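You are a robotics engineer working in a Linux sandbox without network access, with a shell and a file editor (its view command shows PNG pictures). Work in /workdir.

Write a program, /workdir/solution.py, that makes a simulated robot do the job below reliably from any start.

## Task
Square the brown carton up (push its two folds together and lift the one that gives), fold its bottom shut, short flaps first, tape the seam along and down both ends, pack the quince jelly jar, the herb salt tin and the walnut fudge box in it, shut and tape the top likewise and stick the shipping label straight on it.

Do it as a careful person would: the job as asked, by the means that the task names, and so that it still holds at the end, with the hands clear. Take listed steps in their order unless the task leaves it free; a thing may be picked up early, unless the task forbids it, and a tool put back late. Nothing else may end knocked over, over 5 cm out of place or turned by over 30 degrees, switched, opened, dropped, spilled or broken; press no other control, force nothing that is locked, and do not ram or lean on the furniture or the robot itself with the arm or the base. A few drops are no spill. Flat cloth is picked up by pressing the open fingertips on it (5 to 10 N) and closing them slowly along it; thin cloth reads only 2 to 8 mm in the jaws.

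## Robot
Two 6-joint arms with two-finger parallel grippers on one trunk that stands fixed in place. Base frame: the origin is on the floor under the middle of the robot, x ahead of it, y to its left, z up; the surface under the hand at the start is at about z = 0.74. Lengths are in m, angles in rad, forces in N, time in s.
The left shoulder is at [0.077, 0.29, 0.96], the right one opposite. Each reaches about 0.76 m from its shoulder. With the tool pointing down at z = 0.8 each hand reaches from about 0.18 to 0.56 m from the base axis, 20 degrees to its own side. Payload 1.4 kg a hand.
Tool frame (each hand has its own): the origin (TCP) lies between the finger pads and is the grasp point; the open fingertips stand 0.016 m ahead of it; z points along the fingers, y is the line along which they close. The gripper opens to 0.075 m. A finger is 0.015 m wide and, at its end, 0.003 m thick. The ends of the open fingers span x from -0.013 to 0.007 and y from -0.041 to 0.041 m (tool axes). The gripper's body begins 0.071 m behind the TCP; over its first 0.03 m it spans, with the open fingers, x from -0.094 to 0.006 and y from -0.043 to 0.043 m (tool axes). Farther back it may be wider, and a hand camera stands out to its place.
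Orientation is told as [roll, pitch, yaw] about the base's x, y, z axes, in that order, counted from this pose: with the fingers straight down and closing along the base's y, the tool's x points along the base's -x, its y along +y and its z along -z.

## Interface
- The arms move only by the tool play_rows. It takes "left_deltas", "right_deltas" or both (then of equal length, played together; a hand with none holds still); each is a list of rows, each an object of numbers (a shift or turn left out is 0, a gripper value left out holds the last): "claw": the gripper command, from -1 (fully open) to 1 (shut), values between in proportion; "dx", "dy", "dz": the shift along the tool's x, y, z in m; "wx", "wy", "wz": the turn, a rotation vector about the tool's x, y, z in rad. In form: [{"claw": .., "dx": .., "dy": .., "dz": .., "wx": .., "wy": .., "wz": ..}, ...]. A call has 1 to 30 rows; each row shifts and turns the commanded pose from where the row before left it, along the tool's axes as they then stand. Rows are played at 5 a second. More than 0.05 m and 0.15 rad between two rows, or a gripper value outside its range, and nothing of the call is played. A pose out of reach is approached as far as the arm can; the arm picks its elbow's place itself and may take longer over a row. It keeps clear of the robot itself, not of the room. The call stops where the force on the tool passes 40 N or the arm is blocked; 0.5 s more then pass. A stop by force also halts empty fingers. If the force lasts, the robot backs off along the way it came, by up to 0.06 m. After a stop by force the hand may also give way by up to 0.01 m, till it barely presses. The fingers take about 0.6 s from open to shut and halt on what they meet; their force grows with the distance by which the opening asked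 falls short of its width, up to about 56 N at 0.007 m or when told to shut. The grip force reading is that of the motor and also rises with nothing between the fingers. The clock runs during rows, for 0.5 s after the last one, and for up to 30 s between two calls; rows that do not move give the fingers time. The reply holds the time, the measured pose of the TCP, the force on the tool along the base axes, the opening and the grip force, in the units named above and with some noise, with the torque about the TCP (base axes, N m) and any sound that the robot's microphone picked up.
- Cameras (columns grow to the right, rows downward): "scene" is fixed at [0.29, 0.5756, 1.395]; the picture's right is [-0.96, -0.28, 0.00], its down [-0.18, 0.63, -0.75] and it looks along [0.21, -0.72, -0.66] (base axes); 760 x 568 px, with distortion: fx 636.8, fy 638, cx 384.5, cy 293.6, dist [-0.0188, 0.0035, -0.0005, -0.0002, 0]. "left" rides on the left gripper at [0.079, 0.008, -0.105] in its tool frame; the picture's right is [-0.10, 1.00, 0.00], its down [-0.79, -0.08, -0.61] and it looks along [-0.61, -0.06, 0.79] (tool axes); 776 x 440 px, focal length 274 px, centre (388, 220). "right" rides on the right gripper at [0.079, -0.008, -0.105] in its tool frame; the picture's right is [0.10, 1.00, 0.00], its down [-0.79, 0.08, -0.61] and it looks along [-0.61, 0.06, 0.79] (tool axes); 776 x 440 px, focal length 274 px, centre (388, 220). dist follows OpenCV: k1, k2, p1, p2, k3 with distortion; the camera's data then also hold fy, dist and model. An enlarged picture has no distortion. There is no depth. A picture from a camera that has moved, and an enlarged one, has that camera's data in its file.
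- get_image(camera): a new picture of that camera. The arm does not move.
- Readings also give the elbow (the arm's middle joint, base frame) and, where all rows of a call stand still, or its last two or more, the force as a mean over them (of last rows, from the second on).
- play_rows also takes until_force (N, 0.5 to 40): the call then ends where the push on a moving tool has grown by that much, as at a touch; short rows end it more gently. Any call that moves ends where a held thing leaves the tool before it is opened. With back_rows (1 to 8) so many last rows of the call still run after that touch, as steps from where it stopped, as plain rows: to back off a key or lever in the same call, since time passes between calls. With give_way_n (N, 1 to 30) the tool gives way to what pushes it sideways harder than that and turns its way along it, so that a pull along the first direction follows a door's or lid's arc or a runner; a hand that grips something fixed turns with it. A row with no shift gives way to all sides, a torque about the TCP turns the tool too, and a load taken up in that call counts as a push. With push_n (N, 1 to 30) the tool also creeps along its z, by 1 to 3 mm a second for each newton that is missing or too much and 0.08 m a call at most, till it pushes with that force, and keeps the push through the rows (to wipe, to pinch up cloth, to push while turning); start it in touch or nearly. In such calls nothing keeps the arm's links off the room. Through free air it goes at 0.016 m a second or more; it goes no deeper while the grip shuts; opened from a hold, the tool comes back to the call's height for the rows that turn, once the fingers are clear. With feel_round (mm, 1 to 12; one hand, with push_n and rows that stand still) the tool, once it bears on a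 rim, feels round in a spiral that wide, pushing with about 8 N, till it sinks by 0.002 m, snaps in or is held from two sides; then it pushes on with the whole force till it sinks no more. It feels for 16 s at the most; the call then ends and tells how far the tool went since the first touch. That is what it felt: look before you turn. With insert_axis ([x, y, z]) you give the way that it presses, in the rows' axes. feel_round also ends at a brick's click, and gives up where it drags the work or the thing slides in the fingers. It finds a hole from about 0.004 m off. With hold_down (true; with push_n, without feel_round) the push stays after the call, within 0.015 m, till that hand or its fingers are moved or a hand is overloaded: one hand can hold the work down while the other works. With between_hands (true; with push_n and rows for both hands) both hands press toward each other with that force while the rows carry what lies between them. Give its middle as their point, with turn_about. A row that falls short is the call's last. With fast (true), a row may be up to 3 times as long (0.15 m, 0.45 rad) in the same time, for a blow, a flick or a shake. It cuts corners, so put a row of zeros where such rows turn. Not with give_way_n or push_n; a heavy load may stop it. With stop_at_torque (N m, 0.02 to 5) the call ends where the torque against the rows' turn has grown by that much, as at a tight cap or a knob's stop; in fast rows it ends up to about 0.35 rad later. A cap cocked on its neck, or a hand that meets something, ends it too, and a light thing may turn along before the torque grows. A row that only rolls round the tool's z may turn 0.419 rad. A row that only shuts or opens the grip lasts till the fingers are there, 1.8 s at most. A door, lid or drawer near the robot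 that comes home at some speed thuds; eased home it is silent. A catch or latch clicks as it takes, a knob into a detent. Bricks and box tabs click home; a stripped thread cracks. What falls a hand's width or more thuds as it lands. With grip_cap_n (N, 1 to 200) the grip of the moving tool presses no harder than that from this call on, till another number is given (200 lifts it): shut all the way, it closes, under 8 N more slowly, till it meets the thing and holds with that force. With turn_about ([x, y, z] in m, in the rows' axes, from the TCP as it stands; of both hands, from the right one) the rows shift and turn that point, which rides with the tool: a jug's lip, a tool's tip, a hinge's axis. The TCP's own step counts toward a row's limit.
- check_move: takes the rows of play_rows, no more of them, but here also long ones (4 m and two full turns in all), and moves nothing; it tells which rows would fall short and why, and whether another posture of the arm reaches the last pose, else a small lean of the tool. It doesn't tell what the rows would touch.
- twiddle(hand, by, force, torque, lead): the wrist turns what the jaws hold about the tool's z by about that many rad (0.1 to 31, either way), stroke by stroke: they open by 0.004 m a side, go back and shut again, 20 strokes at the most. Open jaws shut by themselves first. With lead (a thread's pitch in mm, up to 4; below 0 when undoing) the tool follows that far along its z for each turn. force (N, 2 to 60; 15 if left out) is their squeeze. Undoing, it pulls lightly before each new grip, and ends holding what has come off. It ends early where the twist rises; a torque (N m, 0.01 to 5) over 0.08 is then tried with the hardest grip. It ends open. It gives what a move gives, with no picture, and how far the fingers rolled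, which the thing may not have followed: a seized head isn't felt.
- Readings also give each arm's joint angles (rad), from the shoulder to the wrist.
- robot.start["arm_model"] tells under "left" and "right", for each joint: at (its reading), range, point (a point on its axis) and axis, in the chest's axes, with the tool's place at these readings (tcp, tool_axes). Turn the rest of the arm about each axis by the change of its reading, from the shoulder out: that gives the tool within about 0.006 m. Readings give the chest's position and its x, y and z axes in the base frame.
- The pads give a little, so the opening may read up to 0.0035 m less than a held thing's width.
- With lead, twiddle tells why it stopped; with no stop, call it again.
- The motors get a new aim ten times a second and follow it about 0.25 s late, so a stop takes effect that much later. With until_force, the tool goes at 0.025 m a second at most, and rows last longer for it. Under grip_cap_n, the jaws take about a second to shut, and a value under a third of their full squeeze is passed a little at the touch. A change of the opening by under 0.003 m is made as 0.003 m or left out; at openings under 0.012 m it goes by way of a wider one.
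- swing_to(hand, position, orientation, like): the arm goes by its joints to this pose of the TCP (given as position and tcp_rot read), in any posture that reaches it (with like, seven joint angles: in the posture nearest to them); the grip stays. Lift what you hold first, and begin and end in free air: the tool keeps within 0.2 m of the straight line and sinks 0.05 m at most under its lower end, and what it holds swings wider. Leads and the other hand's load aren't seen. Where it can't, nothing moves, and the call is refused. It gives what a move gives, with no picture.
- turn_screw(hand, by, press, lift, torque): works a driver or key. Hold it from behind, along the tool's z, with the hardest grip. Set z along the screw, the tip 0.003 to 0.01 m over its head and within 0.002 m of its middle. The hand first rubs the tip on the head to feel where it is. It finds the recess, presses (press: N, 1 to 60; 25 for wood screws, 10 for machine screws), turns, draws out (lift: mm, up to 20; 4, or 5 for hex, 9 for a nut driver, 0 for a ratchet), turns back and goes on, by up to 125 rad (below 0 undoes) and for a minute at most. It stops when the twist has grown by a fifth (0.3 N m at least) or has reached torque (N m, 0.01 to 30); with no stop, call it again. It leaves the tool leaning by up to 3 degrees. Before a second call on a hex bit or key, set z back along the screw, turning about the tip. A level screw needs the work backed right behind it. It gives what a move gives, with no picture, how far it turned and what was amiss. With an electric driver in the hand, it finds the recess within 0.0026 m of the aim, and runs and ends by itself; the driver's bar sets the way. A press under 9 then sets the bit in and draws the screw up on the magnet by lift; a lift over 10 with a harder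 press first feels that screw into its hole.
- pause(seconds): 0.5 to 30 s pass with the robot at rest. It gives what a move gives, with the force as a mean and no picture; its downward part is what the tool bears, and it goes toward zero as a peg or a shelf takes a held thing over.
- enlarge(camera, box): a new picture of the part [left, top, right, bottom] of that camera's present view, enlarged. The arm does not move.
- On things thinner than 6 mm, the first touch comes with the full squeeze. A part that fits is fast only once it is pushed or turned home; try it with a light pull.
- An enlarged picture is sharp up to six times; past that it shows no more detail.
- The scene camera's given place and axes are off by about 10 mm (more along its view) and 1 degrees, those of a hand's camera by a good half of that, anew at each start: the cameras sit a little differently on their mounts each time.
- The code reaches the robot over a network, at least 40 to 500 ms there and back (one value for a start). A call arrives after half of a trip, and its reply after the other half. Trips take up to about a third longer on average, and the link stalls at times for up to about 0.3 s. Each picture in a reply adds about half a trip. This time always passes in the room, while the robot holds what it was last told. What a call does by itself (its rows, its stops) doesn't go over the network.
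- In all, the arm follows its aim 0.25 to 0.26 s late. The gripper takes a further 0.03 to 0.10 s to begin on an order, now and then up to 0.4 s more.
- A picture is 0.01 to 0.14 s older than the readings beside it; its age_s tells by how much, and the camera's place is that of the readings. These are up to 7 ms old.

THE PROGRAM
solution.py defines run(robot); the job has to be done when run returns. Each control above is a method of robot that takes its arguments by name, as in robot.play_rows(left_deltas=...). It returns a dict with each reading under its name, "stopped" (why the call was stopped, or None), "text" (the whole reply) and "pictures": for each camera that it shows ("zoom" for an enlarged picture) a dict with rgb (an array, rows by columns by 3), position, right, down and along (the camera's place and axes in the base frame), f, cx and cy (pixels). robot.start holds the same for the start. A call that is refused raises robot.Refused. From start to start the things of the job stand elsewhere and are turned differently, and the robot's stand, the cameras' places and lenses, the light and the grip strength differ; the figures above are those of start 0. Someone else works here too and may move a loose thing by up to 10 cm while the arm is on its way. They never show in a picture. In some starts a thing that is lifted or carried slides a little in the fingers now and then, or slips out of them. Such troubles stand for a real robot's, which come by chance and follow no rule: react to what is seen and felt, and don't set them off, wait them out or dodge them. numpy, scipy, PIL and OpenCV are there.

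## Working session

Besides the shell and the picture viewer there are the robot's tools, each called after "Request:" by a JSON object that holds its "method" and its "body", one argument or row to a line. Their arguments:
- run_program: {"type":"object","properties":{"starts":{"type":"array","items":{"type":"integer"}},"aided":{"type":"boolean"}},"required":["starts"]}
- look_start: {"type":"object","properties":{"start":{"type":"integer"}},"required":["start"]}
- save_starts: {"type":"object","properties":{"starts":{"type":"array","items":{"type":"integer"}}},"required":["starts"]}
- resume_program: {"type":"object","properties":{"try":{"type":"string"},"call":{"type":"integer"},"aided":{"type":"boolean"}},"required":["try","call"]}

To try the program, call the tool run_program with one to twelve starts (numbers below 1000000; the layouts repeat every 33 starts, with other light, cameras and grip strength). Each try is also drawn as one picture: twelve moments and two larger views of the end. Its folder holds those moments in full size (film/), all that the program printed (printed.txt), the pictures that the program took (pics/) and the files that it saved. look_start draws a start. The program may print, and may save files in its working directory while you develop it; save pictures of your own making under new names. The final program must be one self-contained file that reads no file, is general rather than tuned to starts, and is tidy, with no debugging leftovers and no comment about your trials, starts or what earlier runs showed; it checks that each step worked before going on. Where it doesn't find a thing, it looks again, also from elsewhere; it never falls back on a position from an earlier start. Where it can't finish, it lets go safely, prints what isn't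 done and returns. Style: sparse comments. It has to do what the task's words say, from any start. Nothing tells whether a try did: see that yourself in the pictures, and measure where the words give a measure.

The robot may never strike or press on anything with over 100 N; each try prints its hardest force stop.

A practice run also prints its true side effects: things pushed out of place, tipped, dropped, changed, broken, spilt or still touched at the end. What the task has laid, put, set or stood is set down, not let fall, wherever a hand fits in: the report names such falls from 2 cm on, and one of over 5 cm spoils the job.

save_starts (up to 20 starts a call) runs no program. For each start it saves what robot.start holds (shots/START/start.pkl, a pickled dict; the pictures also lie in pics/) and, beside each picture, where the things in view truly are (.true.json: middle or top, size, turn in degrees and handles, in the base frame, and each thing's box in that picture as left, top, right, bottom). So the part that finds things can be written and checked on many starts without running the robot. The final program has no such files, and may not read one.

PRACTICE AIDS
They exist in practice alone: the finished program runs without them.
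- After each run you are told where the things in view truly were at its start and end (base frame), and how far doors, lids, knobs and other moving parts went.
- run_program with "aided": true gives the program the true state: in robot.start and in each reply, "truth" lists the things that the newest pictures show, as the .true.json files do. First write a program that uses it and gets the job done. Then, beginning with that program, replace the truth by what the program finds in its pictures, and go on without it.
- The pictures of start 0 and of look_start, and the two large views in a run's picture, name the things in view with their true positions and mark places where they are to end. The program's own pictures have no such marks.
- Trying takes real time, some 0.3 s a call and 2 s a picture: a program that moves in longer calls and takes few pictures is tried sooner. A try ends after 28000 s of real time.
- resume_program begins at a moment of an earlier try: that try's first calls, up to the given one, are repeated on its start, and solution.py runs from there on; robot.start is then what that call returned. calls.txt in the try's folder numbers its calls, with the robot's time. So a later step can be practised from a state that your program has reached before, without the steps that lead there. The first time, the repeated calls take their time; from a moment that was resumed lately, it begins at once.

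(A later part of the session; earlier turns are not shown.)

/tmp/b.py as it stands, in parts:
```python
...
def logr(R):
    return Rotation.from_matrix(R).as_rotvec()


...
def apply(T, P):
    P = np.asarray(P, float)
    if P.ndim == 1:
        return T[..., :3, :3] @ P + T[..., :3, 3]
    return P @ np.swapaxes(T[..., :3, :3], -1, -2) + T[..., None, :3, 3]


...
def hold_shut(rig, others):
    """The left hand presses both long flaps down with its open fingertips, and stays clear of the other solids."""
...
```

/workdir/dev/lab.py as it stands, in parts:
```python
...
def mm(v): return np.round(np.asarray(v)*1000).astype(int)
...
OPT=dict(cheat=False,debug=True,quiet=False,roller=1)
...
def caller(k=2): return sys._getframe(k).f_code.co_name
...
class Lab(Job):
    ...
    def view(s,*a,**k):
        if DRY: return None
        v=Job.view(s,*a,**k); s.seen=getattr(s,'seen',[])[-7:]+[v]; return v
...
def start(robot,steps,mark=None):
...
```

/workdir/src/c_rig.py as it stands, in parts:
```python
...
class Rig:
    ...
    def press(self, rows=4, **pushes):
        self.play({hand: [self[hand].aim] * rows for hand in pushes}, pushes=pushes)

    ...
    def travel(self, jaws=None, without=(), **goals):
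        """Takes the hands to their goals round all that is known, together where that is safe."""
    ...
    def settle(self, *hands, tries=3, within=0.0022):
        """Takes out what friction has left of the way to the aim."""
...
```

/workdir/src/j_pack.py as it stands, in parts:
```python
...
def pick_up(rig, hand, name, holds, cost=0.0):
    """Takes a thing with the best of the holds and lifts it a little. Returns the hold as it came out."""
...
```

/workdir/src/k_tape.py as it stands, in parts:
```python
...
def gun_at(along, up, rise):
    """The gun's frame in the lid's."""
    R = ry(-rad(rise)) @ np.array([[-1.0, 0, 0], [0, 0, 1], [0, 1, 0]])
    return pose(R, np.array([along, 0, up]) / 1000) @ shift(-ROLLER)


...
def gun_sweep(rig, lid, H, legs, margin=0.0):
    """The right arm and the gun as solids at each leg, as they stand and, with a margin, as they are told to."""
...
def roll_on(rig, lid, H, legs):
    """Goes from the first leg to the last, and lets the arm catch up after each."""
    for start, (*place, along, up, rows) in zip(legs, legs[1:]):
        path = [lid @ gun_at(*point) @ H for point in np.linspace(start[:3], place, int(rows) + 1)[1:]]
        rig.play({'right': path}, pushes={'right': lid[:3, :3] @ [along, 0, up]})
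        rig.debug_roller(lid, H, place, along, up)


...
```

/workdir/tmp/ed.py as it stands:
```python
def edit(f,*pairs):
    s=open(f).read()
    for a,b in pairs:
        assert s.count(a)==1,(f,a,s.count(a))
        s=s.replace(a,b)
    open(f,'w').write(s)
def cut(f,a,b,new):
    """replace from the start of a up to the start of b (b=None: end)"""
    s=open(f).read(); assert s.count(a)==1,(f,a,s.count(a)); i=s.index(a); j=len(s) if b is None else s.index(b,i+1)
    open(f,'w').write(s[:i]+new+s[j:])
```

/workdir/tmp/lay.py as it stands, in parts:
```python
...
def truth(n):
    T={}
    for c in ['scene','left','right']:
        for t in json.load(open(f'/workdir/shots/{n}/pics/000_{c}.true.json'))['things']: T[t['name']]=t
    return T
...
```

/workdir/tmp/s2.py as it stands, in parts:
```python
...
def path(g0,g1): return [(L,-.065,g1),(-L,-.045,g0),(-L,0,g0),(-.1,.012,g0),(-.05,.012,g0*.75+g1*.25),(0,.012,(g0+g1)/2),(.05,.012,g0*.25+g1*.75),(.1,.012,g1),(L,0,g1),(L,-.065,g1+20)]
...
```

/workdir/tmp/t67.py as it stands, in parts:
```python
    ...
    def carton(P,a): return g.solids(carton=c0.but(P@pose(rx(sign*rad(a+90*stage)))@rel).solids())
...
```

```bash
cd /workdir && cat dev/lab.py
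```

```text
"""Development harness: loads src/*.py, adds truth-based looking, marks and prints."""
import os, sys, glob, pickle, time
for _f in sorted(glob.glob('/workdir/src/[a-z]_*.py')): exec(compile(open(_f).read(), _f, 'exec'))
np.set_printoptions(precision=3, suppress=True, linewidth=220)
DRY = bool(os.environ.get('DRY')); deg = np.degrees
def mm(v): return np.round(np.asarray(v)*1000).astype(int)
def true_carton(things):
    """Carton from one picture's truth."""
    t = {x['name'].replace('brown carton ', ''): x for x in things}
    w = [v['now'] if 'back' not in k else 180-v['now'] for k, v in t.items() if k.endswith('wall')]
    if not w: return None
    c = Carton(np.eye(4), rad(w[0])); P = []; Q = []; A = []; B = []
    for k, v in t.items():
        s = k.split()
        if k == 'brown carton': P.append(EZ*CARD/2); Q.append(v['centre'])
        elif s[-1] == 'wall':
            W, L = c.wall(s[0]); P.append(apply(W, [L/2, 0, -CARD/2])); Q.append(v['centre']); A.append(-EY); B.append(v['axis'])
        elif s[-1] == 'flap':
            F = c.flap(s[0], s[1], 0); P.append(F[:3, 3]); Q.append(v['pivot']); A.append(F[:3, 0]); B.append(v['axis']); c.flaps[s[0], s[1]] = rad(v['now'])
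    P, Q = np.array(P), np.array(Q); R = Rotation.align_vectors(np.r_[Q-Q.mean(0), np.array(B)*.07], np.r_[P-P.mean(0), np.array(A)*.07])[0].as_matrix()
    c.frame = pose(R, Q.mean(0)-R@P.mean(0)); return c
def describe(c):
    R = c.frame[:3, :3]
    return (f"mid={mm(c.middle())} x={R[:,0].round(2)} y={R[:,1].round(2)} wall={deg(c.angle):.1f} " +
            ' '.join(f'{k[0][0]}{k[1][0]}={deg(a):.0f}' for k, a in sorted(c.flaps.items(), key=lambda a: a[0][::-1]) if abs(a) > .03))
def why(arm, H, stages, P, grace=0.):
    for F, S, *f in stages:
        q, m = arm.solve(F@H); lean = leaning(arm.hand, q, f[0])-q if f else 0.; d = {k: arm.clearance(q[None], P, {k: v}, grace, .03, lean)[0] for k, v in S.items()}; k = min(d, key=d.get)
        print(f'     p={mm((F@H)[:3,3])} z={(F@H)[:3,2].round(2)} q={q.round(2)} m={m:.2f} {k} {d[k]*1000:.0f}')
def canon(c, packed=None):
    """True carton relabelled so that its upper end is 'bottom' and x points to the left."""
    if abs(c.frame[2,1])<.7: return c
    M=c.middle(); R=c.frame[:3,:3]; fl=dict(c.flaps); ang=c.angle; sw={'front':'back','back':'front','left':'right','right':'left','top':'bottom','bottom':'top'}
    if R[2,1]>0: R=R@rx(np.pi); ang=np.pi-ang; fl={(sw[n] if n in('front','back') else n,sw[e]):a for (n,e),a in fl.items()}
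    if R[1,0]<0: R=R@ry(np.pi); fl={(sw[n],e):a for (n,e),a in fl.items()}
    n=Carton(pose(R),ang,fl); return n.but(shift(M-n.middle())@n.frame)

NAMES={'box':'walnut fudge box','jar':'quince jelly jar','tin':'herb salt tin','gun':'red tape gun','label':'shipping label'}
OPT=dict(cheat=False,debug=True,quiet=False,roller=1)
def _getstate(v): return {k:x for k,x in v.__dict__.items() if k!='colour'}
def _setstate(v,d):
    v.__dict__.update(d); red,green,blue=np.log(cv2.GaussianBlur(v.rgb.astype(np.float32),(0,0),.6)+4).transpose(2,0,1)
    v.colour=np.dstack([red-green,green-blue,(red+green+blue)/3]); v.colour[~v.free]=np.nan
View.__getstate__=_getstate; View.__setstate__=_setstate
def caller(k=2): return sys._getframe(k).f_code.co_name
def cdiff(c,t):
    d=logr(c.frame[:3,:3]@t.frame[:3,:3].T); fl=[f'{k[0][0]}{k[1][0]}{deg(c.flaps.get(k,0)-a):+.0f}' for k,a in t.flaps.items() if abs(c.flaps.get(k,0)-a)>.1]
    e=(c.middle()-t.middle())*1000; bad=np.linalg.norm(e)>6 or np.linalg.norm(d)>.06 or abs(c.angle-t.angle)>.08
    return f"err={e.round(1)} rot={deg(d).round(1)} wall{deg(c.angle-t.angle):+.1f} {' '.join(fl)}",bad
class Lab(Job):
    def __init__(s, robot):
        s.n=0; s.t=0; s.truth={}; s.tc=None; s.M=np.eye(4); s.fits=[]; s.take(robot.start); Job.__init__(s,robot)
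    def take(s,r):
        if r.get('truth') and not DRY:
            for t in r['truth']: s.truth[t['name']]=t
            s.tc=true_carton(r['truth']) or s.tc
    def true(s): return canon(s.tc.but(s.M@s.tc.frame))
    def true_place(s,name):
        t=s.truth[NAMES[name]]; return s.M@planar(*t['centre'][:2],rad(t['yaw']+90*(name=='label')))
    def call(s,name,**k):
        r=Job.call(s,name,**k); s.n+=1; s.take(r)
        if name=='play_rows' and not DRY:
            with open('joints.pkl','ab') as f:
                for h,a in s.arms.items():
                    if h+'_deltas' in k: q=ik(h,a.read)[0]; pickle.dump(dict(n=s.n,hand=h,cmd=ik(h,a.command)[0],read=q,aim=a.angles(a.aim),at=a.joints(),give=a.give(q,a.push),lag=a.lag,push=a.push,weight=a.weight,rows=len(k[h+'_deltas']),F=r[h+'_force'],who=caller(4)+'.'+caller(3)),f)
        if any('out of reach' in k for k in r): print('  SHORT',s.n,caller(4),caller(5),[k for k in r if 'out of reach' in k][0][:150])
        if 'left_position' in r:
            s.r=r; s.t=r['time']; extra=[l for l in r['text'].split('\n') if l.strip() and not l.startswith(('time','left_','right_','chest','left joints','right joints','stops so far'))]
            if extra: print('  TEXT',s.n,' / '.join(extra)[:200])
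        return r
    def play(s,paths,jaws=None,pushes=None,**o):
        if DRY:
            out={}
            for h,p in paths.items():
                a=s[h]; q=a.angles(np.array(p[::2]+p[-1:])); P=np.vstack([hand_points(np.ravel((jaws or {}).get(h,a.jaws))[-1]),a.load])
                push=np.reshape((pushes or {}).get(h,a.push),(-1,3))[-1]; lean=np.zeros(q.shape); lean[-1]=a.give(q[-1],push)
                for k,v in s.solids(None if len(paths)==2 else h,['carton']).items():
                    if k not in('table','load') and (d:=a.clearance(q,P[:len(P)-len(a.load)*k.startswith('told')],{k:v},lean=lean).min())<.003 and not (k.split()[0] in NAMES and k.split()[0]==getattr(s,'cur',0)): out[h[0]+':'+k]=int(d*1000)
            if len(paths)==2:
                d=min(s['right'].clearance(s['right'].angles(paths['right'][min(i,len(paths['right'])-1)])[None],s['right'].points(),s['left'].solids(paths['left'][min(i,len(paths['left'])-1)],s['left'].jaws))[0] for i in range(0,max(map(len,paths.values())),2))
                if d<.005: out['arms']=int(d*1000)
            f=sys._getframe(1)
            while f.f_code.co_name in('move','press','grip','settle','together','play'): f=f.f_back
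            if out: print('  CLOSE',f.f_code.co_name,f.f_lineno,out)
        Job.play(s,paths,jaws,pushes,**o)
        if DRY:
            for h,w in (jaws or {}).items():
                if np.ravel(w)[-1]==0:
                    f=sys._getframe(1); W=.002
                    while f:
                        if f.f_code.co_name=='pick_up': W=GRIPS[f.f_locals['name']][0]
                        f=f.f_back
                    s[h].width=s.robot.w[h]=W
    def survey(s):
        if not DRY:
            Job.survey(s); print('  found',*[f"{k} {mm((s.places[k]-s.true_place(k))[:2,3])}" for k in NAMES if NAMES[k] in s.truth],'table',mm(s.table[:2,3]),deg(heading(s.table[:3,0])).round(),s.width,len(s.things['others'])); return
        L=pickle.load(open('/workdir/dev/layouts.pkl','rb'))[s.robot.n]; s.believe(Carton(L['carton'],FLAT)); s.table,s.width,s.things['others']=L['table']
        for k in NAMES: s.note(k,L[k])
        R=np.random.default_rng(s.robot.n+100*int(os.environ.get('SEED',0)))
        for h in HANDS:
            if os.environ.get('SEED'):
                o=rad(np.clip(R.normal(size=6)*[.3,.3,.4,4,1.8,3.3],-7.5,7.5)); s[h].adjust(o,shift(fk(h,PLAIN)[:3,3]-fk(h,PLAIN+o)[:3,3]+R.normal(size=3)*.003))
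            s.robot.T[h]=s[h].read=ASIDE[h]; s[h].aim=s[h].tool(s[h].joints()); s[h].sync()
        if os.environ.get('SEED'): print('off',*[deg(s[h].offsets[3:5]).round().astype(int) for h in HANDS])
    def debug_cal(s,x,a,b):
        t=s.truth['brown carton']; s.M=planar(*x[-3:])@inv(planar(*t['centre'][:2],rad(t['yaw'])))
        print(f'  cal {np.median(abs(a)):.2f} {np.median(abs(b)):.2f}',*[f'{deg(y[:6]).round(1)} {mm(y[12:17])}' for y in np.split(x[:-3],2)],'flat',mm(x[-3:-1]),deg(x[-1]).round(),'off',mm(x[-3:-1]-t['centre'][:2]),(deg(x[-1])-t['yaw']).round(1))
    def see(s,name,hand,**k):
        s.cur=name
        if DRY:
            if k: s.visit(hand,s.places[name][:3,3]+EZ*.04,[.4,0,-1],.22)
            return s.places[name]
        s.truth.pop(NAMES[name],None); before=s.places[name]; s.seen=[]
        try: G=Job.see(s,name,hand,**k)
        finally: pickle.dump((s.seen,name,before,s.true_place(name) if NAMES[name] in s.truth else None),open(f'see_{s.n:03}.pkl','wb'))
        if NAMES[name] in s.truth:
            T=s.true_place(name); print(f'[{s.n} {s.t:.0f}s] {caller()} {name} at',mm(G[:2,3]),'moved',mm((G-before)[:2,3]),'err',((G-T)[:2,3]*1000).round(1),deg(wrap(heading(G[:3,0])-heading(T[:3,0]),SYMMETRY[name] or 1e-9)).round(1),'tilt',s.truth[NAMES[name]].get('tilt'),len(s.seen))
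        return G
    def view(s,*a,**k):
        if DRY: return None
        v=Job.view(s,*a,**k); s.seen=getattr(s,'seen',[])[-7:]+[v]; return v
    def debug_fit(s,views,guesses,radius,c,share,error):
        s.fits.append(f"{''.join(v.camera[0] for v in views)}:{share:.2f}/{error*1000:.1f}"); s.last=(views,guesses,radius)
    def see_carton(s,*guesses,**k):
        if DRY: s.believe(guesses[0]); return s.carton
        who=caller(3) if caller() in('review','confirm') else caller(); who+='?'*(caller()=='confirm')
        s.fits=[]
        try: c=Job.see_carton(s,*guesses,**k)
        except Failed:
            if not OPT['cheat']: raise
            c=guesses[0]
        finally: pickle.dump((*s.last,s.true()),open(f'fit_{s.n:03}.pkl','wb'))
        t=s.true(); text,bad=cdiff(c,t); print(f'[{s.n} {s.t:.0f}s]',who,describe(t),'|',text,*s.fits,'BAD'*int(bad))
        if bad and OPT['cheat']:
            g=min(guesses,key=lambda g:gap(g.frame,t.frame)[1]+abs(g.angle-t.angle)); s.believe(g.but(t.frame,t.angle if g.angle!=FLAT else None,{k:a for k,a in t.flaps.items() if g.flaps.get(k)!=np.pi/2}))
        return s.carton
    def debug(s,tag):
        if tag.startswith('HITCH'): print(f'[{s.n} {s.t:.0f}s]',tag); assert not DRY,tag
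        if DRY or not OPT['debug']: return
        s.call('get_image',camera='scene'); c=s.true(); F=c.lid() if abs(c.frame[2,1])>.7 else c.frame
        print(f'[{s.n} {s.t:.0f}s] ({tag})',describe(c),*[f"{h[0]}:{mm(apply(inv(F)@s[h].now(),s[h].point))} e={mm(F[:3,:3].T@(apply(s[h].now(),s[h].point)-apply(s[h].aim,s[h].point)))}" for h in HANDS])
    def debug_roller(s,lid,H,place,along,up):
        if DRY or not OPT['roller']: return
        R=s['right']; G=R.now()@inv(H); r=s.r; t=''
        if OPT['roller']>1:
            s.truth.pop(NAMES['gun'],None); s.call('get_image',camera='scene'); g=s.truth.get(NAMES['gun'])
            if g:
                L=s.true().lid(); c,h=apply(s.M,g['centre']),apply(s.M,g['handles'][0]); Q=Rotation.align_vectors([h-c,G[:3,2]],[[-.094,-.017,0],EZ],[np.inf,1])[0].as_matrix()
                t=f"true {mm(apply(inv(L),c+Q@(ROLLER-[0,0,.029])))} slip {deg(logr(G[:3,:3].T@Q)).round(0)} tilt {g['tilt']} lid {mm((inv(lid)@L)[:3,3])}"
        print(f"   {s.n} {np.array([*place,along,up])} at {mm(apply(inv(lid)@G,ROLLER))} w {R.width*1000:.1f} F {(lid[:3,:3].T@r['right_force']).round(0)}",t)
    def debug_tape(s,views,F,lengths):
        print('  tape',''.join(v.camera[0] for v in views),tape_cover(views,F,lengths)); pickle.dump((views,F,lengths,s.true()),open(f'tape_{s.n:03}_{len(lengths)}_{lengths[0]*1000:.0f}.pkl','wb'))
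    def debug_label(s,views,L,x,share,errors):
        t=s.truth.get(NAMES['label']); print('  label',''.join(v.camera[0] for v in views),(x*[1000,1000,57,1000,57,57]).round(1),f'{share:.2f}',(errors[:3]*[1000,1000,57]).round(1),'true',mm(apply(s.M,t['centre'])-L[:3,3]),deg(wrap(rad(t['yaw']+90)+heading(s.M[:3,0])-heading(L[:3,0]),np.pi)).round(1),t['tilt'])
        pickle.dump((views,L),open(f'label_{s.n:03}.pkl','wb'))
    def mark(s,name):
        if not DRY: pickle.dump({k:v for k,v in s.__dict__.items() if k not in('robot','seen','last','r')},open(f'mark_{name}.pkl','wb')); print('MARK',name,'call',s.n)
def describe(c):
    R=c.frame[:3,:3]
    return (f"{mm(c.middle())} yaw={deg(heading(R[:,0])):.0f} up={R[2,1]:.2f} wall={deg(c.angle):.1f} "+' '.join(f'{k[0][0]}{k[1][0]}={deg(a):.0f}' for k,a in sorted(c.flaps.items(),key=lambda a:a[0][::-1]) if abs(a)>.05 and not(k[1]=='top' and abs(a-1.57)<.1)))
_best_of=Limb.best_of
def best_of(arm,options,*a,**k):
    i,m=_best_of(arm,options,*a,**k); f=sys._getframe(1)
    if (f.f_code.co_name=='select' or (f.f_code.co_name=='choose' and f.f_locals['spread'] is None)) and m<(.45 if OPT["quiet"] else OPT.get("low",.5)):
        T=a[0][0][0]@(options[i] if np.ndim(options)==3 else options[0,i]); print(f"  low {arm.hand[0]} {f.f_locals['what']}: m={m:.2f} z={T[:3,2].round(2)}")
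        if m<OPT.get('why',.2) and np.ndim(options)==3 and not OPT['quiet']: why(arm,options[i],a[0],a[1],a[4] if len(a)>4 else 0.)
    return i,m
Limb.best_of=best_of
if DRY: short_of_flap=lambda *a:.004
def start(robot,steps,mark=None):
    if not DRY: sys.stdout=open('log.txt','w',buffering=1)
    if mark:
        g=Lab.__new__(Lab); g.__dict__.update(pickle.load(open(f'/workdir/runs/{mark}.pkl','rb'))); g.robot=robot
        if DRY: robot.T={h:g[h].command for h in HANDS}; robot.w={h:g[h].width for h in HANDS}
    else: g=Lab(robot)
    for k in steps:
        try:
            g.expect()
            if callable(k): k(g)
            else: STEPS[k][1](g); g.mark(f's{k}')
        except Failed as e:
            print('FAILED',k,e)
            if DRY and not OPT['quiet']: raise
            break
    return g
if DRY:
    taped=lambda rig: [rig.travel(**{h:view_pose(rig,h,apply(rig.carton.lid(),[w*.1085,0,-.025]),-w*rig.carton.lid()[:3,0]-.7*EZ,.26)}) or rig.travel(**{h:b}) for h,w,b in (('right',-1,rig['right'].aim),('left',1,rig['left'].aim))]
    see_label=lambda rig,L,loose:(np.eye(4),1)
    Arm.realign=lambda s:None
    _now=Arm.now; Arm.now=lambda s: s.aim if hasattr(s,'aim') else _now(s)
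def torques(g,F):
    for h in HANDS:
        a=g[h]; qc=ik(h,a.command)[0]; qr=ik(h,a.read)[0]; R=F[:3,:3].T
        print(f'     {h[0]} cmd-read',mm(qc-qr),'ff',mm(a.give(qr,a.push)),'lag',a.lag.round(1),'miss',mm(a.angles(a.aim)-a.joints()),'F',(R@g.r[h+'_force']).round(0))
```

```bash
cd /workdir && python - <<'E'
import sys; sys.path.insert(0,'tmp')
from ed import edit
edit('dev/lab.py',("        if any('out of reach' in k for k in r)","        if OPT.get('w') and name=='play_rows' and 'right_deltas' in k: print('    w',s.n,caller(4),caller(3),len(k['right_deltas']),r['right_width'],r['right_grip_force'],mm(s['right'].now()[:3,3]))\n        if any('out of reach' in k for k in r)"))
E
cat > solution.py <<'E'
import sys; sys.path.insert(0,'/workdir/dev')
from lab import *
import lab
OPT['roller']=2; OPT['w']=True
def first(rig):
    lid = rig.carton.lid()
    lid = hold_shut(rig, gun_sweep(rig, lid, BACKHAND, FAR_HALF[[1, 6, 9, -1]])).lid()
    H = pick_up(rig, 'right', 'gun', BACKHAND[None])
    print('H',mm(apply(H,TIP)),deg(logr(BACKHAND[:3,:3].T@H[:3,:3])).round(1))
    rig.view('right'); print(rig.truth.get('red tape gun'))
    rig['right'].point = apply(inv(H), ROLLER)
    rig.travel(right=lid @ gun_at(*FAR_HALF[0, :3]) @ H)
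    rig.settle('right')
    rig.view('right')
    rig.press(left=-EZ * 17)
    roll_on(rig, lid, H, FAR_HALF[:3])
    rig.view('right')
    roll_on(rig, lid, H, FAR_HALF[2:4])
    rig.view('right')
    roll_on(rig, lid, H, FAR_HALF[3:])
    rig.view('right')
def run(robot): start(robot,[first],'101_start230/mark_s3')
E
```

```text
(no output)
```

Request:
{"method": "resume_program", "body": {
  "try": "101_start230",
  "call": 207,
  "aided": true
}}

```text
start 230: the program ran to its end; ended at 397 s after 19 calls; force stops 0; side effects: parcel back bottom is still touched; parcel front bottom is still touched; picture: runs/102_start230/film.png
truly, at the start (base frame, m): brown carton middle [0.522, -0.169, 0.742], turned -85.0 degrees; quince jelly jar middle [0.526, 0.03, 0.777], turned -80.0 degrees; brown carton inside top [0.475, -0.173, 0.816], turned -85.0 degrees; herb salt tin middle [0.513, 0.106, 0.77], turned -95.0 degrees; walnut fudge box middle [0.362, 0.015, 0.758], turned 91.0 degrees; shipping label middle [0.646, 0.014, 0.815], turned -104.0 degrees; brown carton left bottom flap middle [0.434, -0.144, 0.748], turned to 0.0 degrees (shut 90.0, open 0.0); brown carton front bottom flap middle [0.433, -0.177, 0.742], turned to 0.0 degrees (shut 90.0, open 0.0); brown carton back bottom flap middle [0.445, -0.321, 0.751], turned to 0.0 degrees (shut 90.0, open 0.0); brown carton left wall middle [0.52, -0.137, 0.748], turned to 2.0 degrees (shut 90.0, open 0.0); brown carton right bottom flap middle [0.452, -0.353, 0.744], turned to -0.0 degrees (shut 90.0, open 0.0); brown carton back wall middle [0.535, -0.313, 0.751], turned to 178.0 degrees (shut 90.0, open 0.0); label stand middle [0.675, 0.007, 0.777], turned -104.0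 degrees; brown carton left top flap middle [0.606, -0.129, 0.748], turned to 0.0 degrees (shut 90.0, open 0.0); brown carton front top flap middle [0.612, -0.161, 0.742], turned to 0.0 degrees (shut 90.0, open 0.0)
truly, at the end (base frame, m): brown carton middle [0.492, -0.12, 0.866], turned 134.0 degrees; quince jelly jar middle [0.526, 0.03, 0.777], turned -80.0 degrees; brown carton inside top [0.439, -0.172, 0.914], turned 134.0 degrees; herb salt tin middle [0.513, 0.106, 0.77], turned -95.0 degrees; walnut fudge box middle [0.347, 0.122, 0.758], turned 150.0 degrees; shipping label middle [0.646, 0.014, 0.815], turned -104.0 degrees; brown carton right bottom flap middle [0.388, -0.122, 0.916], turned to 89.6 degrees (shut 90.0, open 0.0); brown carton back bottom flap middle [0.409, -0.195, 0.921], turned to 88.3 degrees (shut 90.0, open 0.0); brown carton front bottom flap middle [0.466, -0.146, 0.921], turned to 88.2 degrees (shut 90.0, open 0.0); brown carton right wall middle [0.363, -0.094, 0.866], turned to 87.9 degrees (shut 90.0, open 0.0); red tape gun middle [0.375, -0.665, 0.769], turned 25.0 degrees; brown carton back wall middle [0.383, -0.221, 0.866], turned to 92.1 degrees (shut 90.0, open 0.0); brown carton left bottom flap middle [0.487, -0.22, 0.916], turned to 89.6 degrees (shut 90.0, open 0.0); brown carton right top flap middle [0.363, -0.095, 0.78], turned to 0.7 degrees (shut 90.0, open 0.0); brown carton left wall middle [0.512, -0.247, 0.866], turned to 87.9 degrees (shut 90.0, open 0.0); brown carton back top flap middle [0.383, -0.221, 0.776], turned to 0.5 degrees (shut 90.0, open 0.0)
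truly, parts that move: brown carton left bottom flap turns from 90 (shut) to 0 (open) degrees: 0 at the start, 0 to 143.6 on the way, 89.6 at the end; brown carton front bottom flap turns from 90 (shut) to 0 (open) degrees: 0 at the start, -16.7 to 90.3 on the way, 88.2 at the end; brown carton back bottom flap turns from 90 (shut) to 0 (open) degrees: 0 at the start, -16.7 to 90.3 on the way, 88.3 at the end; brown carton left wall turns from 90 (shut) to 0 (open) degrees: 2 at the start, 2 to 135 on the way, 87.9 at the end; brown carton right bottom flap turns from 90 (shut) to 0 (open) degrees: -0 at the start, -0 to 143.9 on the way, 89.6 at the end; brown carton back wall turns from 90 (shut) to 0 (open) degrees: 178 at the start, 45 to 178 on the way, 92.1 at the end; brown carton left top flap turns from 90 (shut) to 0 (open) degrees: 0 at the start, -1 to 0 on the way, -1 at the end; brown carton front top flap turns from 90 (shut) to 0 (open) degrees: 0 at the start, 0 to 2.7 on the way, 1.3 at the end
```

```bash
cd /workdir && cat runs/102_start230/log.txt | cut -c1-260; ls runs/102_start230/pics | tail
```

```text
[211 374s] hold_shut? [ 433 -172  866] yaw=134 up=-1.00 wall=87.9 bb=45 fb=44 lb=88 rb=88 | err=[-0.3 -0.9  0.1] rot=[0. 0. 0.] wall+0.2  slr:0.85/1.7 
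[217 384s] (pressed) [ 434 -172  866] yaw=134 up=-1.00 wall=87.9 bb=90 fb=90 lb=90 rb=90 l:[44 -1  6] e=[ 5 -2  6] r:[ 71 194 153] e=[1 0 0]
[220 384s] hold_shut? [ 434 -172  866] yaw=134 up=-1.00 wall=87.9 bb=90 fb=90 lb=90 rb=90 | err=[-0.3 -0.8  0.1] rot=[0. 0. 0.] wall+0.2  slr:0.69/1.9 
    w 221 sweep play 23 0.0546 0.1 [ 321 -695  827]
[222 390s] pick_up gun at [ 363 -664] moved [-4 -2] err [ 0.1 -1.8] 0.6 tilt 0 1
    w 223 move play 6 0.0546 0.1 [ 317 -698  763]
    w 224 settle play 2 0.0546 0.0 [ 318 -699  762]
    w 225 grip play 1 0.0218 50.1 [ 319 -700  762]
    w 226 move play 4 0.0 38.6 [ 332 -703  818]
  TEXT 226 stopped in row 4 (right hand): the held thing left the tool; the commanded pose is now the measured one
FAILED <function first at 0x7f3f8f83bba0> the arm was stopped (stopped in row 4 (right hand): the held thing left the tool; the commanded pose is now the measured one)
250_scene.json
250_scene.png
251_zoom.json
251_zoom.png
252_left.json
252_left.png
253_right.json
253_right.png
255_right.json
255_right.png
```

```bash
cd /workdir && cat src/e_camera.py src/g_seeing.py src/l_label.py
```

```text
# ---------------------------------------------------------------- pictures

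def camera_pose(data):
    u, _, v = np.linalg.svd(np.c_[data['right'], data['down'], data['along']])
    return pose(u @ v, data['position'])


def polygon(solid):
    _, half, radius = solid
    if not radius:
        return half[:2] * [[1, 1], [-1, 1], [-1, -1], [1, -1]]
    return rings([0, 0], radius + half[0], [0], 24)[:, :2]


def pierces(solids, eye, rays):
    """Which of the rays from the eye meet a solid."""
    hit = np.zeros(len(rays), bool)
    for solid in solids:
        frame, half, _ = solid
        corners = polygon(solid)
        outward = unit(np.cross(np.c_[np.roll(corners, -1, 0) - corners, np.zeros(len(corners))], EZ))
        normals = np.vstack([outward, EZ, -EZ])
        room = np.r_[(outward[:, :2] * corners).sum(1), half[2], half[2]] - normals @ apply(frame, eye)
        slope = normals @ frame[:3, :3] @ rays.T
        t = room[:, None] / np.where(slope == 0, 1e-12, slope)
        hit |= np.where(slope < 0, t, 0).max(0) < np.where(slope >= 0, t, np.inf).min(0)
    return hit


def outline(solids, eye, spacing):
    """Points on the solids' joint outline as the eye sees it, the way out at each, and the solid it belongs to."""
    points, directions, owners = [], [], []
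    for k, solid in enumerate(solids):
        flat = polygon(solid)
        low, high = (apply(inv(solid[0]), np.c_[flat, np.full(len(flat), s * solid[1][2])]) for s in (-1, 1))
        starts = np.vstack([low, high, low])
        spans = np.vstack([np.roll(low, -1, 0), np.roll(high, -1, 0), high]) - starts
        counts = np.round(np.linalg.norm(spans, axis=1) / spacing + 0.25 * bool(solid[2])).astype(int)
        edge = np.repeat(np.arange(len(counts)), counts)
        part = (np.arange(len(edge)) - (np.cumsum(counts) - counts)[edge] + 0.5) / counts[edge]
        points.append(starts[edge] + spans[edge] * part[:, None])
        directions.append(spans[edge])
        owners.append(np.full(len(edge), k))
    P = np.vstack(points)
    side = unit(np.cross(np.vstack(directions), P - eye))
    one, other = (pierces(solids, eye, P + s * 1e-4 * side - eye) for s in (1, -1))
    keep = one != other
    return P[keep], np.where(one[:, None], -side, side)[keep], np.concatenate(owners)[keep]


class View:
    """A picture as logarithms (red over green, green over blue, lightness), without what the robot hides."""

    def __init__(self, camera, data, T, blockers):
        self.camera, self.T, self.rgb = camera, T, data['rgb']
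        self.f, self.centre = data['f'], np.array([data['cx'], data['cy']]) - 0.5
        height, width = self.rgb.shape[:2]
        rows, columns = grid(np.arange(1.5, height, 4), np.arange(1.5, width, 4))
        hidden = pierces(blockers, self.eye, self.rays(np.c_[columns, rows]) @ T[:3, :3].T)
        hidden = cv2.dilate(hidden.reshape(len(set(rows)), -1).astype(np.uint8), np.ones((3, 3)))
        self.free = cv2.resize(hidden, (width, height), interpolation=cv2.INTER_NEAREST) == 0
        red, green, blue = np.log(cv2.GaussianBlur(self.rgb.astype(np.float32), (0, 0), 0.6) + 4).transpose(2, 0, 1)
        self.colour = np.dstack([red - green, green - blue, (red + green + blue) / 3])
        self.colour[~self.free] = np.nan

    @property
    def eye(self):
        return self.T[:3, 3]

    def rays(self, pixels):
        return np.c_[(pixels - self.centre) / self.f, np.ones(len(pixels))]

    def pixels(self, P):
        Y = (P - self.eye) @ self.T[:3, :3]
        return np.where(Y[..., 2:] > 0.02, Y[..., :2] / np.maximum(Y[..., 2:], 0.02) * self.f + self.centre, -99)

    def pixel_size(self, P):
        return np.linalg.norm(P - self.eye, axis=-1) / self.f

    def tinted(self, tint, blur=0.0):
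        F = self.colour @ np.float32(tint)
        if blur > 0.8:
            weight = cv2.GaussianBlur(self.free.astype(np.float32), (0, 0), blur)
            F = np.where(self.free, cv2.GaussianBlur(np.nan_to_num(F), (0, 0), blur) / (weight + 1e-6), np.nan)
        return F

    def read(self, F, P, order=1):
        return map_coordinates(F, np.moveaxis(self.pixels(P)[..., ::-1], -1, 0), order=order, cval=np.nan)

    def edges(self, solids, tint, reach):
        """Outline points in view, their ways out, solids, and how far out the tint drops (nan where it doesn't)."""
        P, side, owner = outline(solids, self.eye, 0.006)
        if not len(P):
            return P, side, owner, np.zeros(0)
        half = np.maximum(reach / 5, 1.6 * self.pixel_size(P))[:, None, None]
        F = self.tinted(tint, 0.35 * np.median(half[:, 0, 0] / self.pixel_size(P)))
        across = np.linspace(-reach, reach, 25)
        line = P[:, None] + across[:, None] * side[:, None]
        along = unit(np.cross(side, P - self.eye))[:, None] * 0.0015
        drop = sum(self.read(F, line + k * along - half * side[:, None]) -
                   self.read(F, line + k * along + half * side[:, None]) for k in (-1, 0, 1)) / 3
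        seen = np.isfinite(drop[:, 9:16]).all(1)
        drop = drop[seen]
        k = np.clip(np.nan_to_num(np.minimum(drop, 1 + drop / 9) * (1 - 0.4 * (across / reach) ** 2)).argmax(1), 3, 21)
        near = np.take_along_axis(drop, k[:, None] + np.arange(-3, 4), 1)
        peak = np.nan_to_num(near).argmax(1)
        a, b, c = np.take_along_axis(near, np.clip(peak, 1, 5)[:, None] + np.arange(-1, 2), 1).T
        offset = across[k + peak - 3] + (a - c) / np.minimum(a - 2 * b + c, -1e-9) * reach / 24
        return P[seen], side[seen], owner[seen], np.where((b > 0.35) & (b >= a) & (b >= c), offset, np.nan)


def scan(views, model, guesses, radius, step):
    """The best of the guesses (x, y, ...), each shifted all over a disc, and how much of its outline is there.

    model(guess) lists the parts of a thing, each as its solids and the tint under which they stand out.
    """
    dx, dy = grid(*[np.arange(-round(radius / step), round(radius / step) + 1) * step] * 2)
    shifts = np.c_[dx, dy, 0 * dx][np.hypot(dx, dy) <= radius + 1e-6]
    middle = np.r_[guesses[0][:2], TABLE]
    maps = [[view.tinted(tint, 0.35 * step / view.pixel_size(middle)) for view in views]
            for _, tint in model(guesses[0])]
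    best = (-1, guesses[0])
    for x in guesses:
        found, seen = 0, 25
        for (solids, _), pictures in zip(model(x), maps):
            for view, F in zip(views, pictures):
                P, side, _ = (part[::1 + len(part) // 40] for part in outline(solids, view.eye, 0.008))
                inner, outer = (view.read(F, P + s * step * side + shifts[:, None], 0) for s in (-0.9, 0.9))
                drop = np.clip(inner - outer, -0.5, 1) - 0.6 * np.clip(np.abs(inner - outer) - 3, 0, 1)
                found, seen = found + np.nansum(drop, 1), seen + np.isfinite(drop).sum(1)
        k = np.argmax(found / seen)
        if (found / seen)[k] > best[0]:
            best = ((found / seen)[k], np.r_[x[:2] + shifts[k, :2], x[2:]])
    return best[1], best[0]


def fit(views, model, x, spread, reaches=(.012, .008, .004, .003)):
    """Fits a model's outline to the views. Returns its numbers, the share of outline found, and their errors."""
    x, first, prior = np.array(x, float), np.array(x, float), np.array(spread) ** -2.0
    for reach in reaches:
        slopes, offsets, weights = [], [], []
        for (solids, tint), *others in zip(model(x), *(model(x + d) for d in np.eye(len(x)) * 1e-5)):
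            moves = [inv(np.array([s[0] for s in other])) @ np.array([s[0] for s in solids]) for other, _ in others]
            for view in views:
                P, side, owner, offset = view.edges(solids, tint, reach)
                slopes.append(np.array([((M[owner, :3, :3] @ P[..., None])[..., 0] + M[owner, :3, 3] - P) * side
                                        for M in moves]).sum(-1).T / 1e-5)
                offsets.append(offset)
                weights.append(np.full(len(P), 0.0012 ** -2 * 8 / (30 + len(P))))
        J, offset, weight = np.vstack(slopes), np.concatenate(offsets), np.concatenate(weights)
        weight, offset = np.where(np.isfinite(offset), weight, 0), np.nan_to_num(offset, nan=1.0)
        step = np.zeros(len(x))
        for _ in range(6):
            w = weight / (1 + ((offset - J @ step) / (reach / 3 + 0.0005)) ** 2) ** 2
            H = J.T @ (J * w[:, None]) + np.diag(prior)
            step = np.linalg.solve(H, J.T @ (w * offset) + prior * (first - x))
        x = x + step
    share = (np.abs(offset - J @ step) < 0.0025).sum() / (len(offset) + 5)
    return x, share, np.sqrt(np.diag(np.linalg.inv(H)))


def view_pose(rig, hand, target, direction, distance, spread=24):
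    """A free pose from which the hand's camera sees the target, beside the fingers, along about that direction."""
    arm = rig[hand]
    sight = axes(direction, [.3, .5, .1])
    sights, cost = variants(sight, (sight[:, 0], spread), (sight[:, 1], spread), weight=0.6)
    sights, cost = sights[::3], cost[::3]
    u, v, roll = grid((-.5, 0, .5), (-.45, -.25), rad(np.arange(0, 360, 20)))
    inside = rz(roll) @ np.array([axes([a, b, 1], EX).T for a, b in zip(u, v)])
    cameras = pose(sights[:, None] @ inside, (target - sights[:, :, 2] * distance)[:, None])
    options = cameras.reshape(-1, 4, 4) @ inv(arm.mount @ arm.lens)
    cost = (cost[:, None] + abs(u) * 0.2).ravel()
    cost += 0.05 * np.abs(arm.angles(options) - arm.angles(arm.aim)).max(1) + 9 * (options[:, 0, 3] < 0.23)
    points = np.vstack([hand_points(OPEN), arm.load])
    return options[arm.select('look', options, [(np.eye(4), rig.solids(hand))], points, cost, 0.03)]
# ---------------------------------------------------------------- seeing the things

# Weights on a view's colours under which each kind of surface stands out from the table by about 1.
CARDBOARD, LIT_CARDBOARD = (1, 4.4, .6), (0, 1.5, 1.2)
PURPLE, GOLD, GREEN, RED, LIGHT = (0, -1.5, 0), (-.5, 1.5, 1), (-2.5, .3, 0), (1, -1, 0), (0, -.5, 1)
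FLAT = rad(2)


def plate(T, lo, hi, z):
    return box(T, [*lo, z - 1e-4], [*hi, z])


def disc(T, radius, z):
    return cylinder(T, radius, z - 1e-4, z)


def flat_carton(x):
    panels = Carton(planar(*x), FLAT).panels()
    return [([plate(T, lo[:2], hi[:2], lo[2]) for name, T, lo, hi in panels if np.ravel(name)[0] in ('left', 'back')],
             LIT_CARDBOARD)]


def appearance(name):
    """The model of a loose thing, by its x, y and yaw."""
    def model(x):
        T = planar(*x) @ LYING.get(name, np.eye(4))
        if name == 'box':
            return [(list(solids_of(name, T).values()), PURPLE)]
        if name in ('jar', 'lying jar'):
            lid, body = cylinder(T, .0228, .06, .075), cylinder(T, .026, .004, .054)
            return [([lid, body], (.3, 1, 1)), ([lid if name in LYING else disc(T, .0228, .074)], GOLD)]
        if name == 'lying tin':
            lid, body = cylinder(T, .0265, .047, .06), cylinder(T, .0255, 0, .047)
            return [([body], (-2, 0, .3)), ([lid, body], (-2, 0, 1))]
        if name == 'tin':
            return [([disc(T, .0265, .059)], (0, 0, 1.3)), ([cylinder(T, .0255, 0, .04)], GREEN)]
        if name == 'gun':
            handle = box(T, [-.149, -.027, .014], [-.026, -.007, .044])
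            return [([handle, disc(T @ shift([.037, .008, 0]), .0365, .053)], RED)]
        return [([plate(T, -LABEL / 2, LABEL / 2, LABEL_HEIGHT)], LIGHT)]
    return model


SYMMETRY = {'box': np.pi, 'jar': 0, 'tin': 0, 'gun': 2 * np.pi, 'label': np.pi, **dict.fromkeys(LYING, 2 * np.pi)}


def find(views, name, middle, radius):
    """Looks for a thing all over a disc. Returns its x, y and yaw, and the share of its outline that is there."""
    model, step = appearance(name), 0.008
    yaws = np.arange(0, SYMMETRY[name] + 1e-6, rad(8 if name == 'gun' else 15))
    x = scan(views, model, [(*middle, yaw) for yaw in yaws], radius, step)[0]
    return fit(views, model, x, (.02, .02, .2 if SYMMETRY[name] else 1e-6))[:2]


def find_flat(views):
    """The flat carton's x, y and yaw; the slots between its flaps tell which way round it lies."""
    def sheet(x):
        return [([plate(planar(*x), [-.177, -.125], [.177, .125], .01)], CARDBOARD)]

    def slot_darkness(x):
        P = np.stack(np.meshgrid(np.arange(.02, .06, .002), np.arange(.065, .11, .005), [.011]), -1)[:, :, 0]
        light = np.array([view.read(view.colour[..., 2], apply(planar(*x), P * [1, end, 1])).mean(0)
                          for view in views for end in ENDS.values()])
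        return np.nansum(np.median(light, 1) - light.min(1))

    x, score = scan(views[::2], sheet, [(.45, -.17, yaw) for yaw in rad(np.arange(0, 180, 8))], 0.3, 0.016)
    need(score > 0.3, 'the flat carton is not to be seen')
    x = fit(views, sheet, x, (.03, .03, .2), (.02, .012))[0]
    ways = [np.r_[x[:2] - rz(yaw)[:2, 0] * SHORT / 2, yaw] for yaw in (x[2], x[2] - np.pi)]
    return fit(views, flat_carton, max(ways, key=slot_darkness), (.03, .03, .2))[0]


def fit_carton(views, c, radius):
    """Fits the carton's place and folds. Returns it, the share of its outline that is there, and the error left."""
    middle, flat = c.middle(), c.angle == FLAT
    loose = [(name, end) for name in CREASE for end in ENDS if not flat and c.flaps.get((name, end)) != np.pi / 2]
    stiff = flat or len(loose) < 8
    spread = [.02, .02, .15, 1e-4 if flat else .02 if stiff else .15]
    spread += [.2 if end == 'bottom' else .06 for _, end in loose]

    def shaped(x):
        return c.but(planar(*x[:3], 0) @ shift(-middle * [1, 1, 0]) @ c.frame, c.angle + x[3] * (not flat),
                     {key: c.flaps.get(key, 0) + bend for key, bend in zip(loose, x[4:])})

    def model(x):
        s = shaped(x)
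        if flat:
            return flat_carton([*s.frame[:2, 3], heading(s.frame[:3, 0])])
        return [(list(s.solids().values()), CARDBOARD)]

    x = np.r_[middle[:2], np.zeros(len(spread) - 2)]
    if radius:
        for turns, reach, step in ((np.arange(-40, 41, 8), radius, .015), (np.arange(-8, 9, 4), .04, .008)):
            x = scan(views, model, [x + turn * np.eye(len(x))[2] for turn in rad(turns)], reach, step)[0]
    x, share, errors = fit(views, model, x, spread, (.02, .012, .008, .005, .004))
    return shaped(x), share, np.linalg.norm(errors[:4] * [1, 1, .1, .07])


def short_of_flap(view, C, tip):
    """How far the flat carton's upper flap begins beyond a fingertip, along the carton's y."""
    eye, tip = apply(inv(C), [view.eye, tip])
    level = eye + (tip - eye) * (eye[2] - 0.0095) / (eye[2] - tip[2])
    offsets = np.arange(-160, 141) / 4000
    P = apply(C, level + np.stack(np.meshgrid(np.arange(-.04, -.009, .002), offsets, [0]), -1)[:, :, 0])
    light, tan = (np.ma.masked_invalid(view.read(view.tinted(tint), P)).mean(1).filled(np.nan)
                  for tint in ((0, 0, 1), (0, 3, .5)))
    line = np.minimum(np.roll(light, 8), np.roll(light, -8)) - light
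    score = line + np.roll(line, 30) + np.roll(tan, 18) - np.roll(tan, 42)
    return offsets[45 + np.nan_to_num(score[45:-10], nan=-9).argmax()]


def plan_view(views, things):
    """Cells on the table's plane, and how much lighter than the table each mostly looks (nan at known things)."""
    cells = np.stack(np.meshgrid(np.arange(10, 90) / 100, np.arange(-100, 55) / 100, [TABLE]), -1)[:, :, 0]
    known = [solid for solids in things.values() for solid in solids.values()]
    away = np.min([distance(solid, cells + EZ * z) for solid in known for z in (.005, .03)], 0)
    beside = np.min([distance(solid, cells) for solid in things['carton'].values()], 0) < 0.06
    layers = []
    for camera in {view.camera for view in views}:
        light = np.array([np.where(pierces(known, view.eye, cells.reshape(-1, 3) - view.eye).reshape(away.shape),
                                   np.nan, view.read(view.tinted((0, 1, 1), 1.5), cells, 0))
                          for view in views if view.camera == camera])
        layers += list(light - np.nanmedian(light[:, beside & (away > 0.02)]))
    return cells, np.where(away > 0.025, np.ma.median(np.ma.masked_invalid(layers), 0).filled(np.nan), np.nan)


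def map_table(views, things, middle):
    """A frame on the table's right front corner (x to the back), its width, and boxes round unknown things on it."""
    cells, light = plan_view(views, things)
    along, deep = np.meshgrid(np.arange(-100, 101) / 100, np.arange(-35, 36) / 100)

    def turned(yaw):
        P = apply(planar(*middle, yaw), np.stack([deep, along, 0 * deep], -1))
        return map_coordinates(light, (P - cells[0, 0])[..., 1::-1].transpose(2, 0, 1) * 100, order=1, cval=np.nan)

    def edge(F):
        step = np.nansum(np.clip(F[:-2] - F[2:], -0.25, 0.25), 1)
        return step.max(), step.argmax() + 1

    yaw = max(rad(np.arange(-60, 60, 1.0)), key=lambda yaw: edge(turned(yaw)[:30, 50:150])[0])
    F = turned(yaw)
    front = edge(F[:30, 50:150])[1]
    right, left = (1 - edge(side[:70])[1] / 100 for side in (F[front:].T, F[front:].T[::-1]))
    table, others = planar(*middle, yaw) @ shift([deep[front, 0], -right, 0]), {}
    P = apply(inv(table), cells)
    on = (P[..., 0] > 0.03) & (P[..., 1] > 0.03) & (P[..., 1] < right + left - 0.03) & (cells[..., 0] > 0.2)
    odd = cv2.morphologyEx(np.uint8(on & ((light > 0.6) | (light < -0.45))), cv2.MORPH_OPEN, np.ones((5, 5)))
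    count, patches = cv2.connectedComponents(odd)
    for k in range(1, count):
        lo, hi = P[patches == k].min(0), P[patches == k].max(0)
        others[k] = box(table, lo, hi + EZ * min((hi - lo).max() / 2, 0.2))
    return table, right + left, others
# ---------------------------------------------------------------- the label

def plan_label(rig, L, lid):
    """A pinch on the label's overhanging corner, how the label tips in it on the stand, and its place on the lid."""
    slant, side, roll, turn, first, last = grid(range(15, 76, 15), (-1, 1), (-1, 1), (0, 180), range(0, 31, 5),
                                                (5, 10, 15))
    ahead, up = np.c_[np.cos(rad(slant)), -side * np.sin(rad(slant)), 0 * slant], roll[:, None] * EZ
    tips = np.c_[0 * slant - 0.03, side * 0.02, 0 * slant]
    holds = pose(np.stack([np.cross(up, ahead), up, ahead], -1), tips) @ shift(-TIP)

    def tipped(pitch, across):
        corner = np.c_[0 * slant + LABEL[0] / 2, -side * across, 0 * slant]
        return shift(corner) @ pose(rotv(np.cross(EZ, ahead) * rad(pitch)[:, None])) @ shift(-corner)

    taken = tipped(first, 0.02)
    places = pose(rz(rad(turn))) @ shift(side[:, None] * EY * 0.037)
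    laid = places @ tipped(last, LABEL[1] / 2)
    meeting = pose((taken @ holds)[:, :3, :3], tips) @ shift(-TIP)
    low = pose((laid @ holds)[:, :3, :3], apply(places @ holds, TIP) + EZ * 0.006) @ shift(-TIP)
    options = np.array([meeting @ shift(-EZ * 0.04), meeting, taken @ holds, laid @ holds, low @ shift(-EZ * 0.04)])
    stages = [(T, rig.solids(without=['sheet'])) for T in (L, L, L, lid, lid)]
    k = rig['left'].select('place the label', options, stages,
                           beyond_tips(0.01), first * .012 + last * .015 + abs(slant - 60) * .003, 0.008)
    return holds[k], meeting[k], taken[k], places[k], laid[k], low[k]


def take_label(rig, lid):
    """The left hand pinches the label's overhanging corner and lifts it off its stand. Returns the plan for it."""
    L = raised(rig.see('label', 'left', closely=True), LABEL_HEIGHT)
    H, meeting, taken, place, laid, low = plan_label(rig, L, lid)
    rig.travel(left=L @ meeting @ shift(-EZ * 0.04), jaws={'left': 0.035})
    del rig.things['sheet']
    rig.move(left=L @ meeting, step=0.015)
    rig.settle('left')
    parts = np.linspace(0, 1, 7)
    rig.play({'left': [between(L @ meeting, L @ taken @ H, t) for t in parts] + [L @ taken @ H] * 2},
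             {'left': 0.024 * (1 - parts)})
    rig.move(left=raised(rig['left'].aim, 0.025), step=0.008)
    rig['left'].carry(apply(inv(H), shell([*-LABEL / 2, 0], [*LABEL / 2, 0], .02)))
    return H, lid @ place, lid @ laid @ H, lid @ low


def see_label(rig, L, held):
    """How the label lies off the pose L, if clearly so, as a motion in the level plane, and its outline's share."""
    def motion(x):
        return shift(L[:3, 3] + [*x[:2], 0]) @ pose(rz(x[2])) @ shift(-L[:3, 3])

    def model(x):
        third = LABEL[0] / 3
        T, droop = nudge(motion(x) @ L, [0, 0, *x[3:6], 0]) @ shift(-EX * LABEL[0] / 2), pose(ry(x[6]), EX * third)
        return [([plate(F, [-.001, -LABEL[1] / 2], [third, LABEL[1] / 2], 0)
                  for F in (T, T @ droop, T @ droop @ droop)], LIGHT)]

    views = rig.glance(apply(L, shell([-.09] * 3, [.09] * 3, 1)))
    spread = [.01, .01, .2, *np.array([.005, .15, .1, .06]) * (1 if held else 0.02)]
    for aside in (.5, 0, None):
        x, share, errors = fit(views, model, np.r_[np.zeros(6), 0.12 * held], spread, (.02, .012, .008, .004, .003))
        rig.debug_label(views, L, x[:6], share, errors)
        off = np.abs(x[:3]) > [0.007, 0.007, rad(4)]
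        if aside is None or (share > 0.55 and errors[:2].max() < 0.003 and not off.any()):
            return motion(x[:3] * off), share
        views += rig.visit('right', L[:3, 3], [.3, aside, -1], 0.28)


def stick_label(rig):
    """The left hand lays the label on one half of the lid; the right one presses it on, part by part."""
    left, lid = rig['left'], rig.see_carton(rig.carton).lid()
    H, D, T, low = take_label(rig, lid)
    rig.travel(left=raised(T, 0.03))
    rig.settle('left')
    left.carry()
    off, share = see_label(rig, left.now() @ inv(H), True)
    need(share > 0.3, 'the label is not in the fingers')
    back = rig.see_carton(rig.carton).lid() @ inv(lid)
    D, T, low = back @ D, back @ inv(off) @ T, back @ inv(off) @ low
    dabs = [D @ shift([u, v, 0]) for u, v in ((.025, 0), (.042, 0), (.008, 0), (-.012, 0), (-.04, 0))]
    stages = [*((dabs[0], {**rig.solids(), **left.solids(low @ shift(-EZ * back), .01)}) for back in (0, .04)),
              (raised(dabs[0], .04), {**rig.solids(), **left.solids(raised(T, .03), .01)}),
              (dabs[1], rig.solids()), (dabs[-1], rig.solids())]
    K = rig['right'].choose('press the label on', stages, lambda R: 0.5 * np.arccos(-R[:, 2, 2]))

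    def dab(P):
        rig.move(right=[raised(P @ K, .015), raised(P @ K, .003)], step=.015)
        rig.move(right=P @ K, step=.005, pushes={'right': -EZ * 6})

    def lift():
        rig.press(right=0 * EZ)
        rig.move(right=raised(rig['right'].aim, .015))

    rig.move(left=raised(T, 0.02))
    rig.settle('left')
    rig.move(left=[T, low], step=.008)
    rig.travel(right=raised(dabs[0] @ K, .04), jaws={'right': 0})
    dab(dabs[0])
    rig.grip('left', .008, 3)
    rig.move(left=raised(low, .002) @ shift(-EZ * .04), step=.008)
    rig.travel(left=REST['left'])
    for P in dabs[1:]:
        lift()
        dab(P)
    lift()
    rig.travel(right=REST['right'])
    rig.label = D


def check_label(rig):
    off, share = see_label(rig, rig.label, False)
    need(share > 0.3, 'the label is not on the lid')
    need(abs(heading(off[:3, 0])) < rad(10), 'the label is on askew')
```

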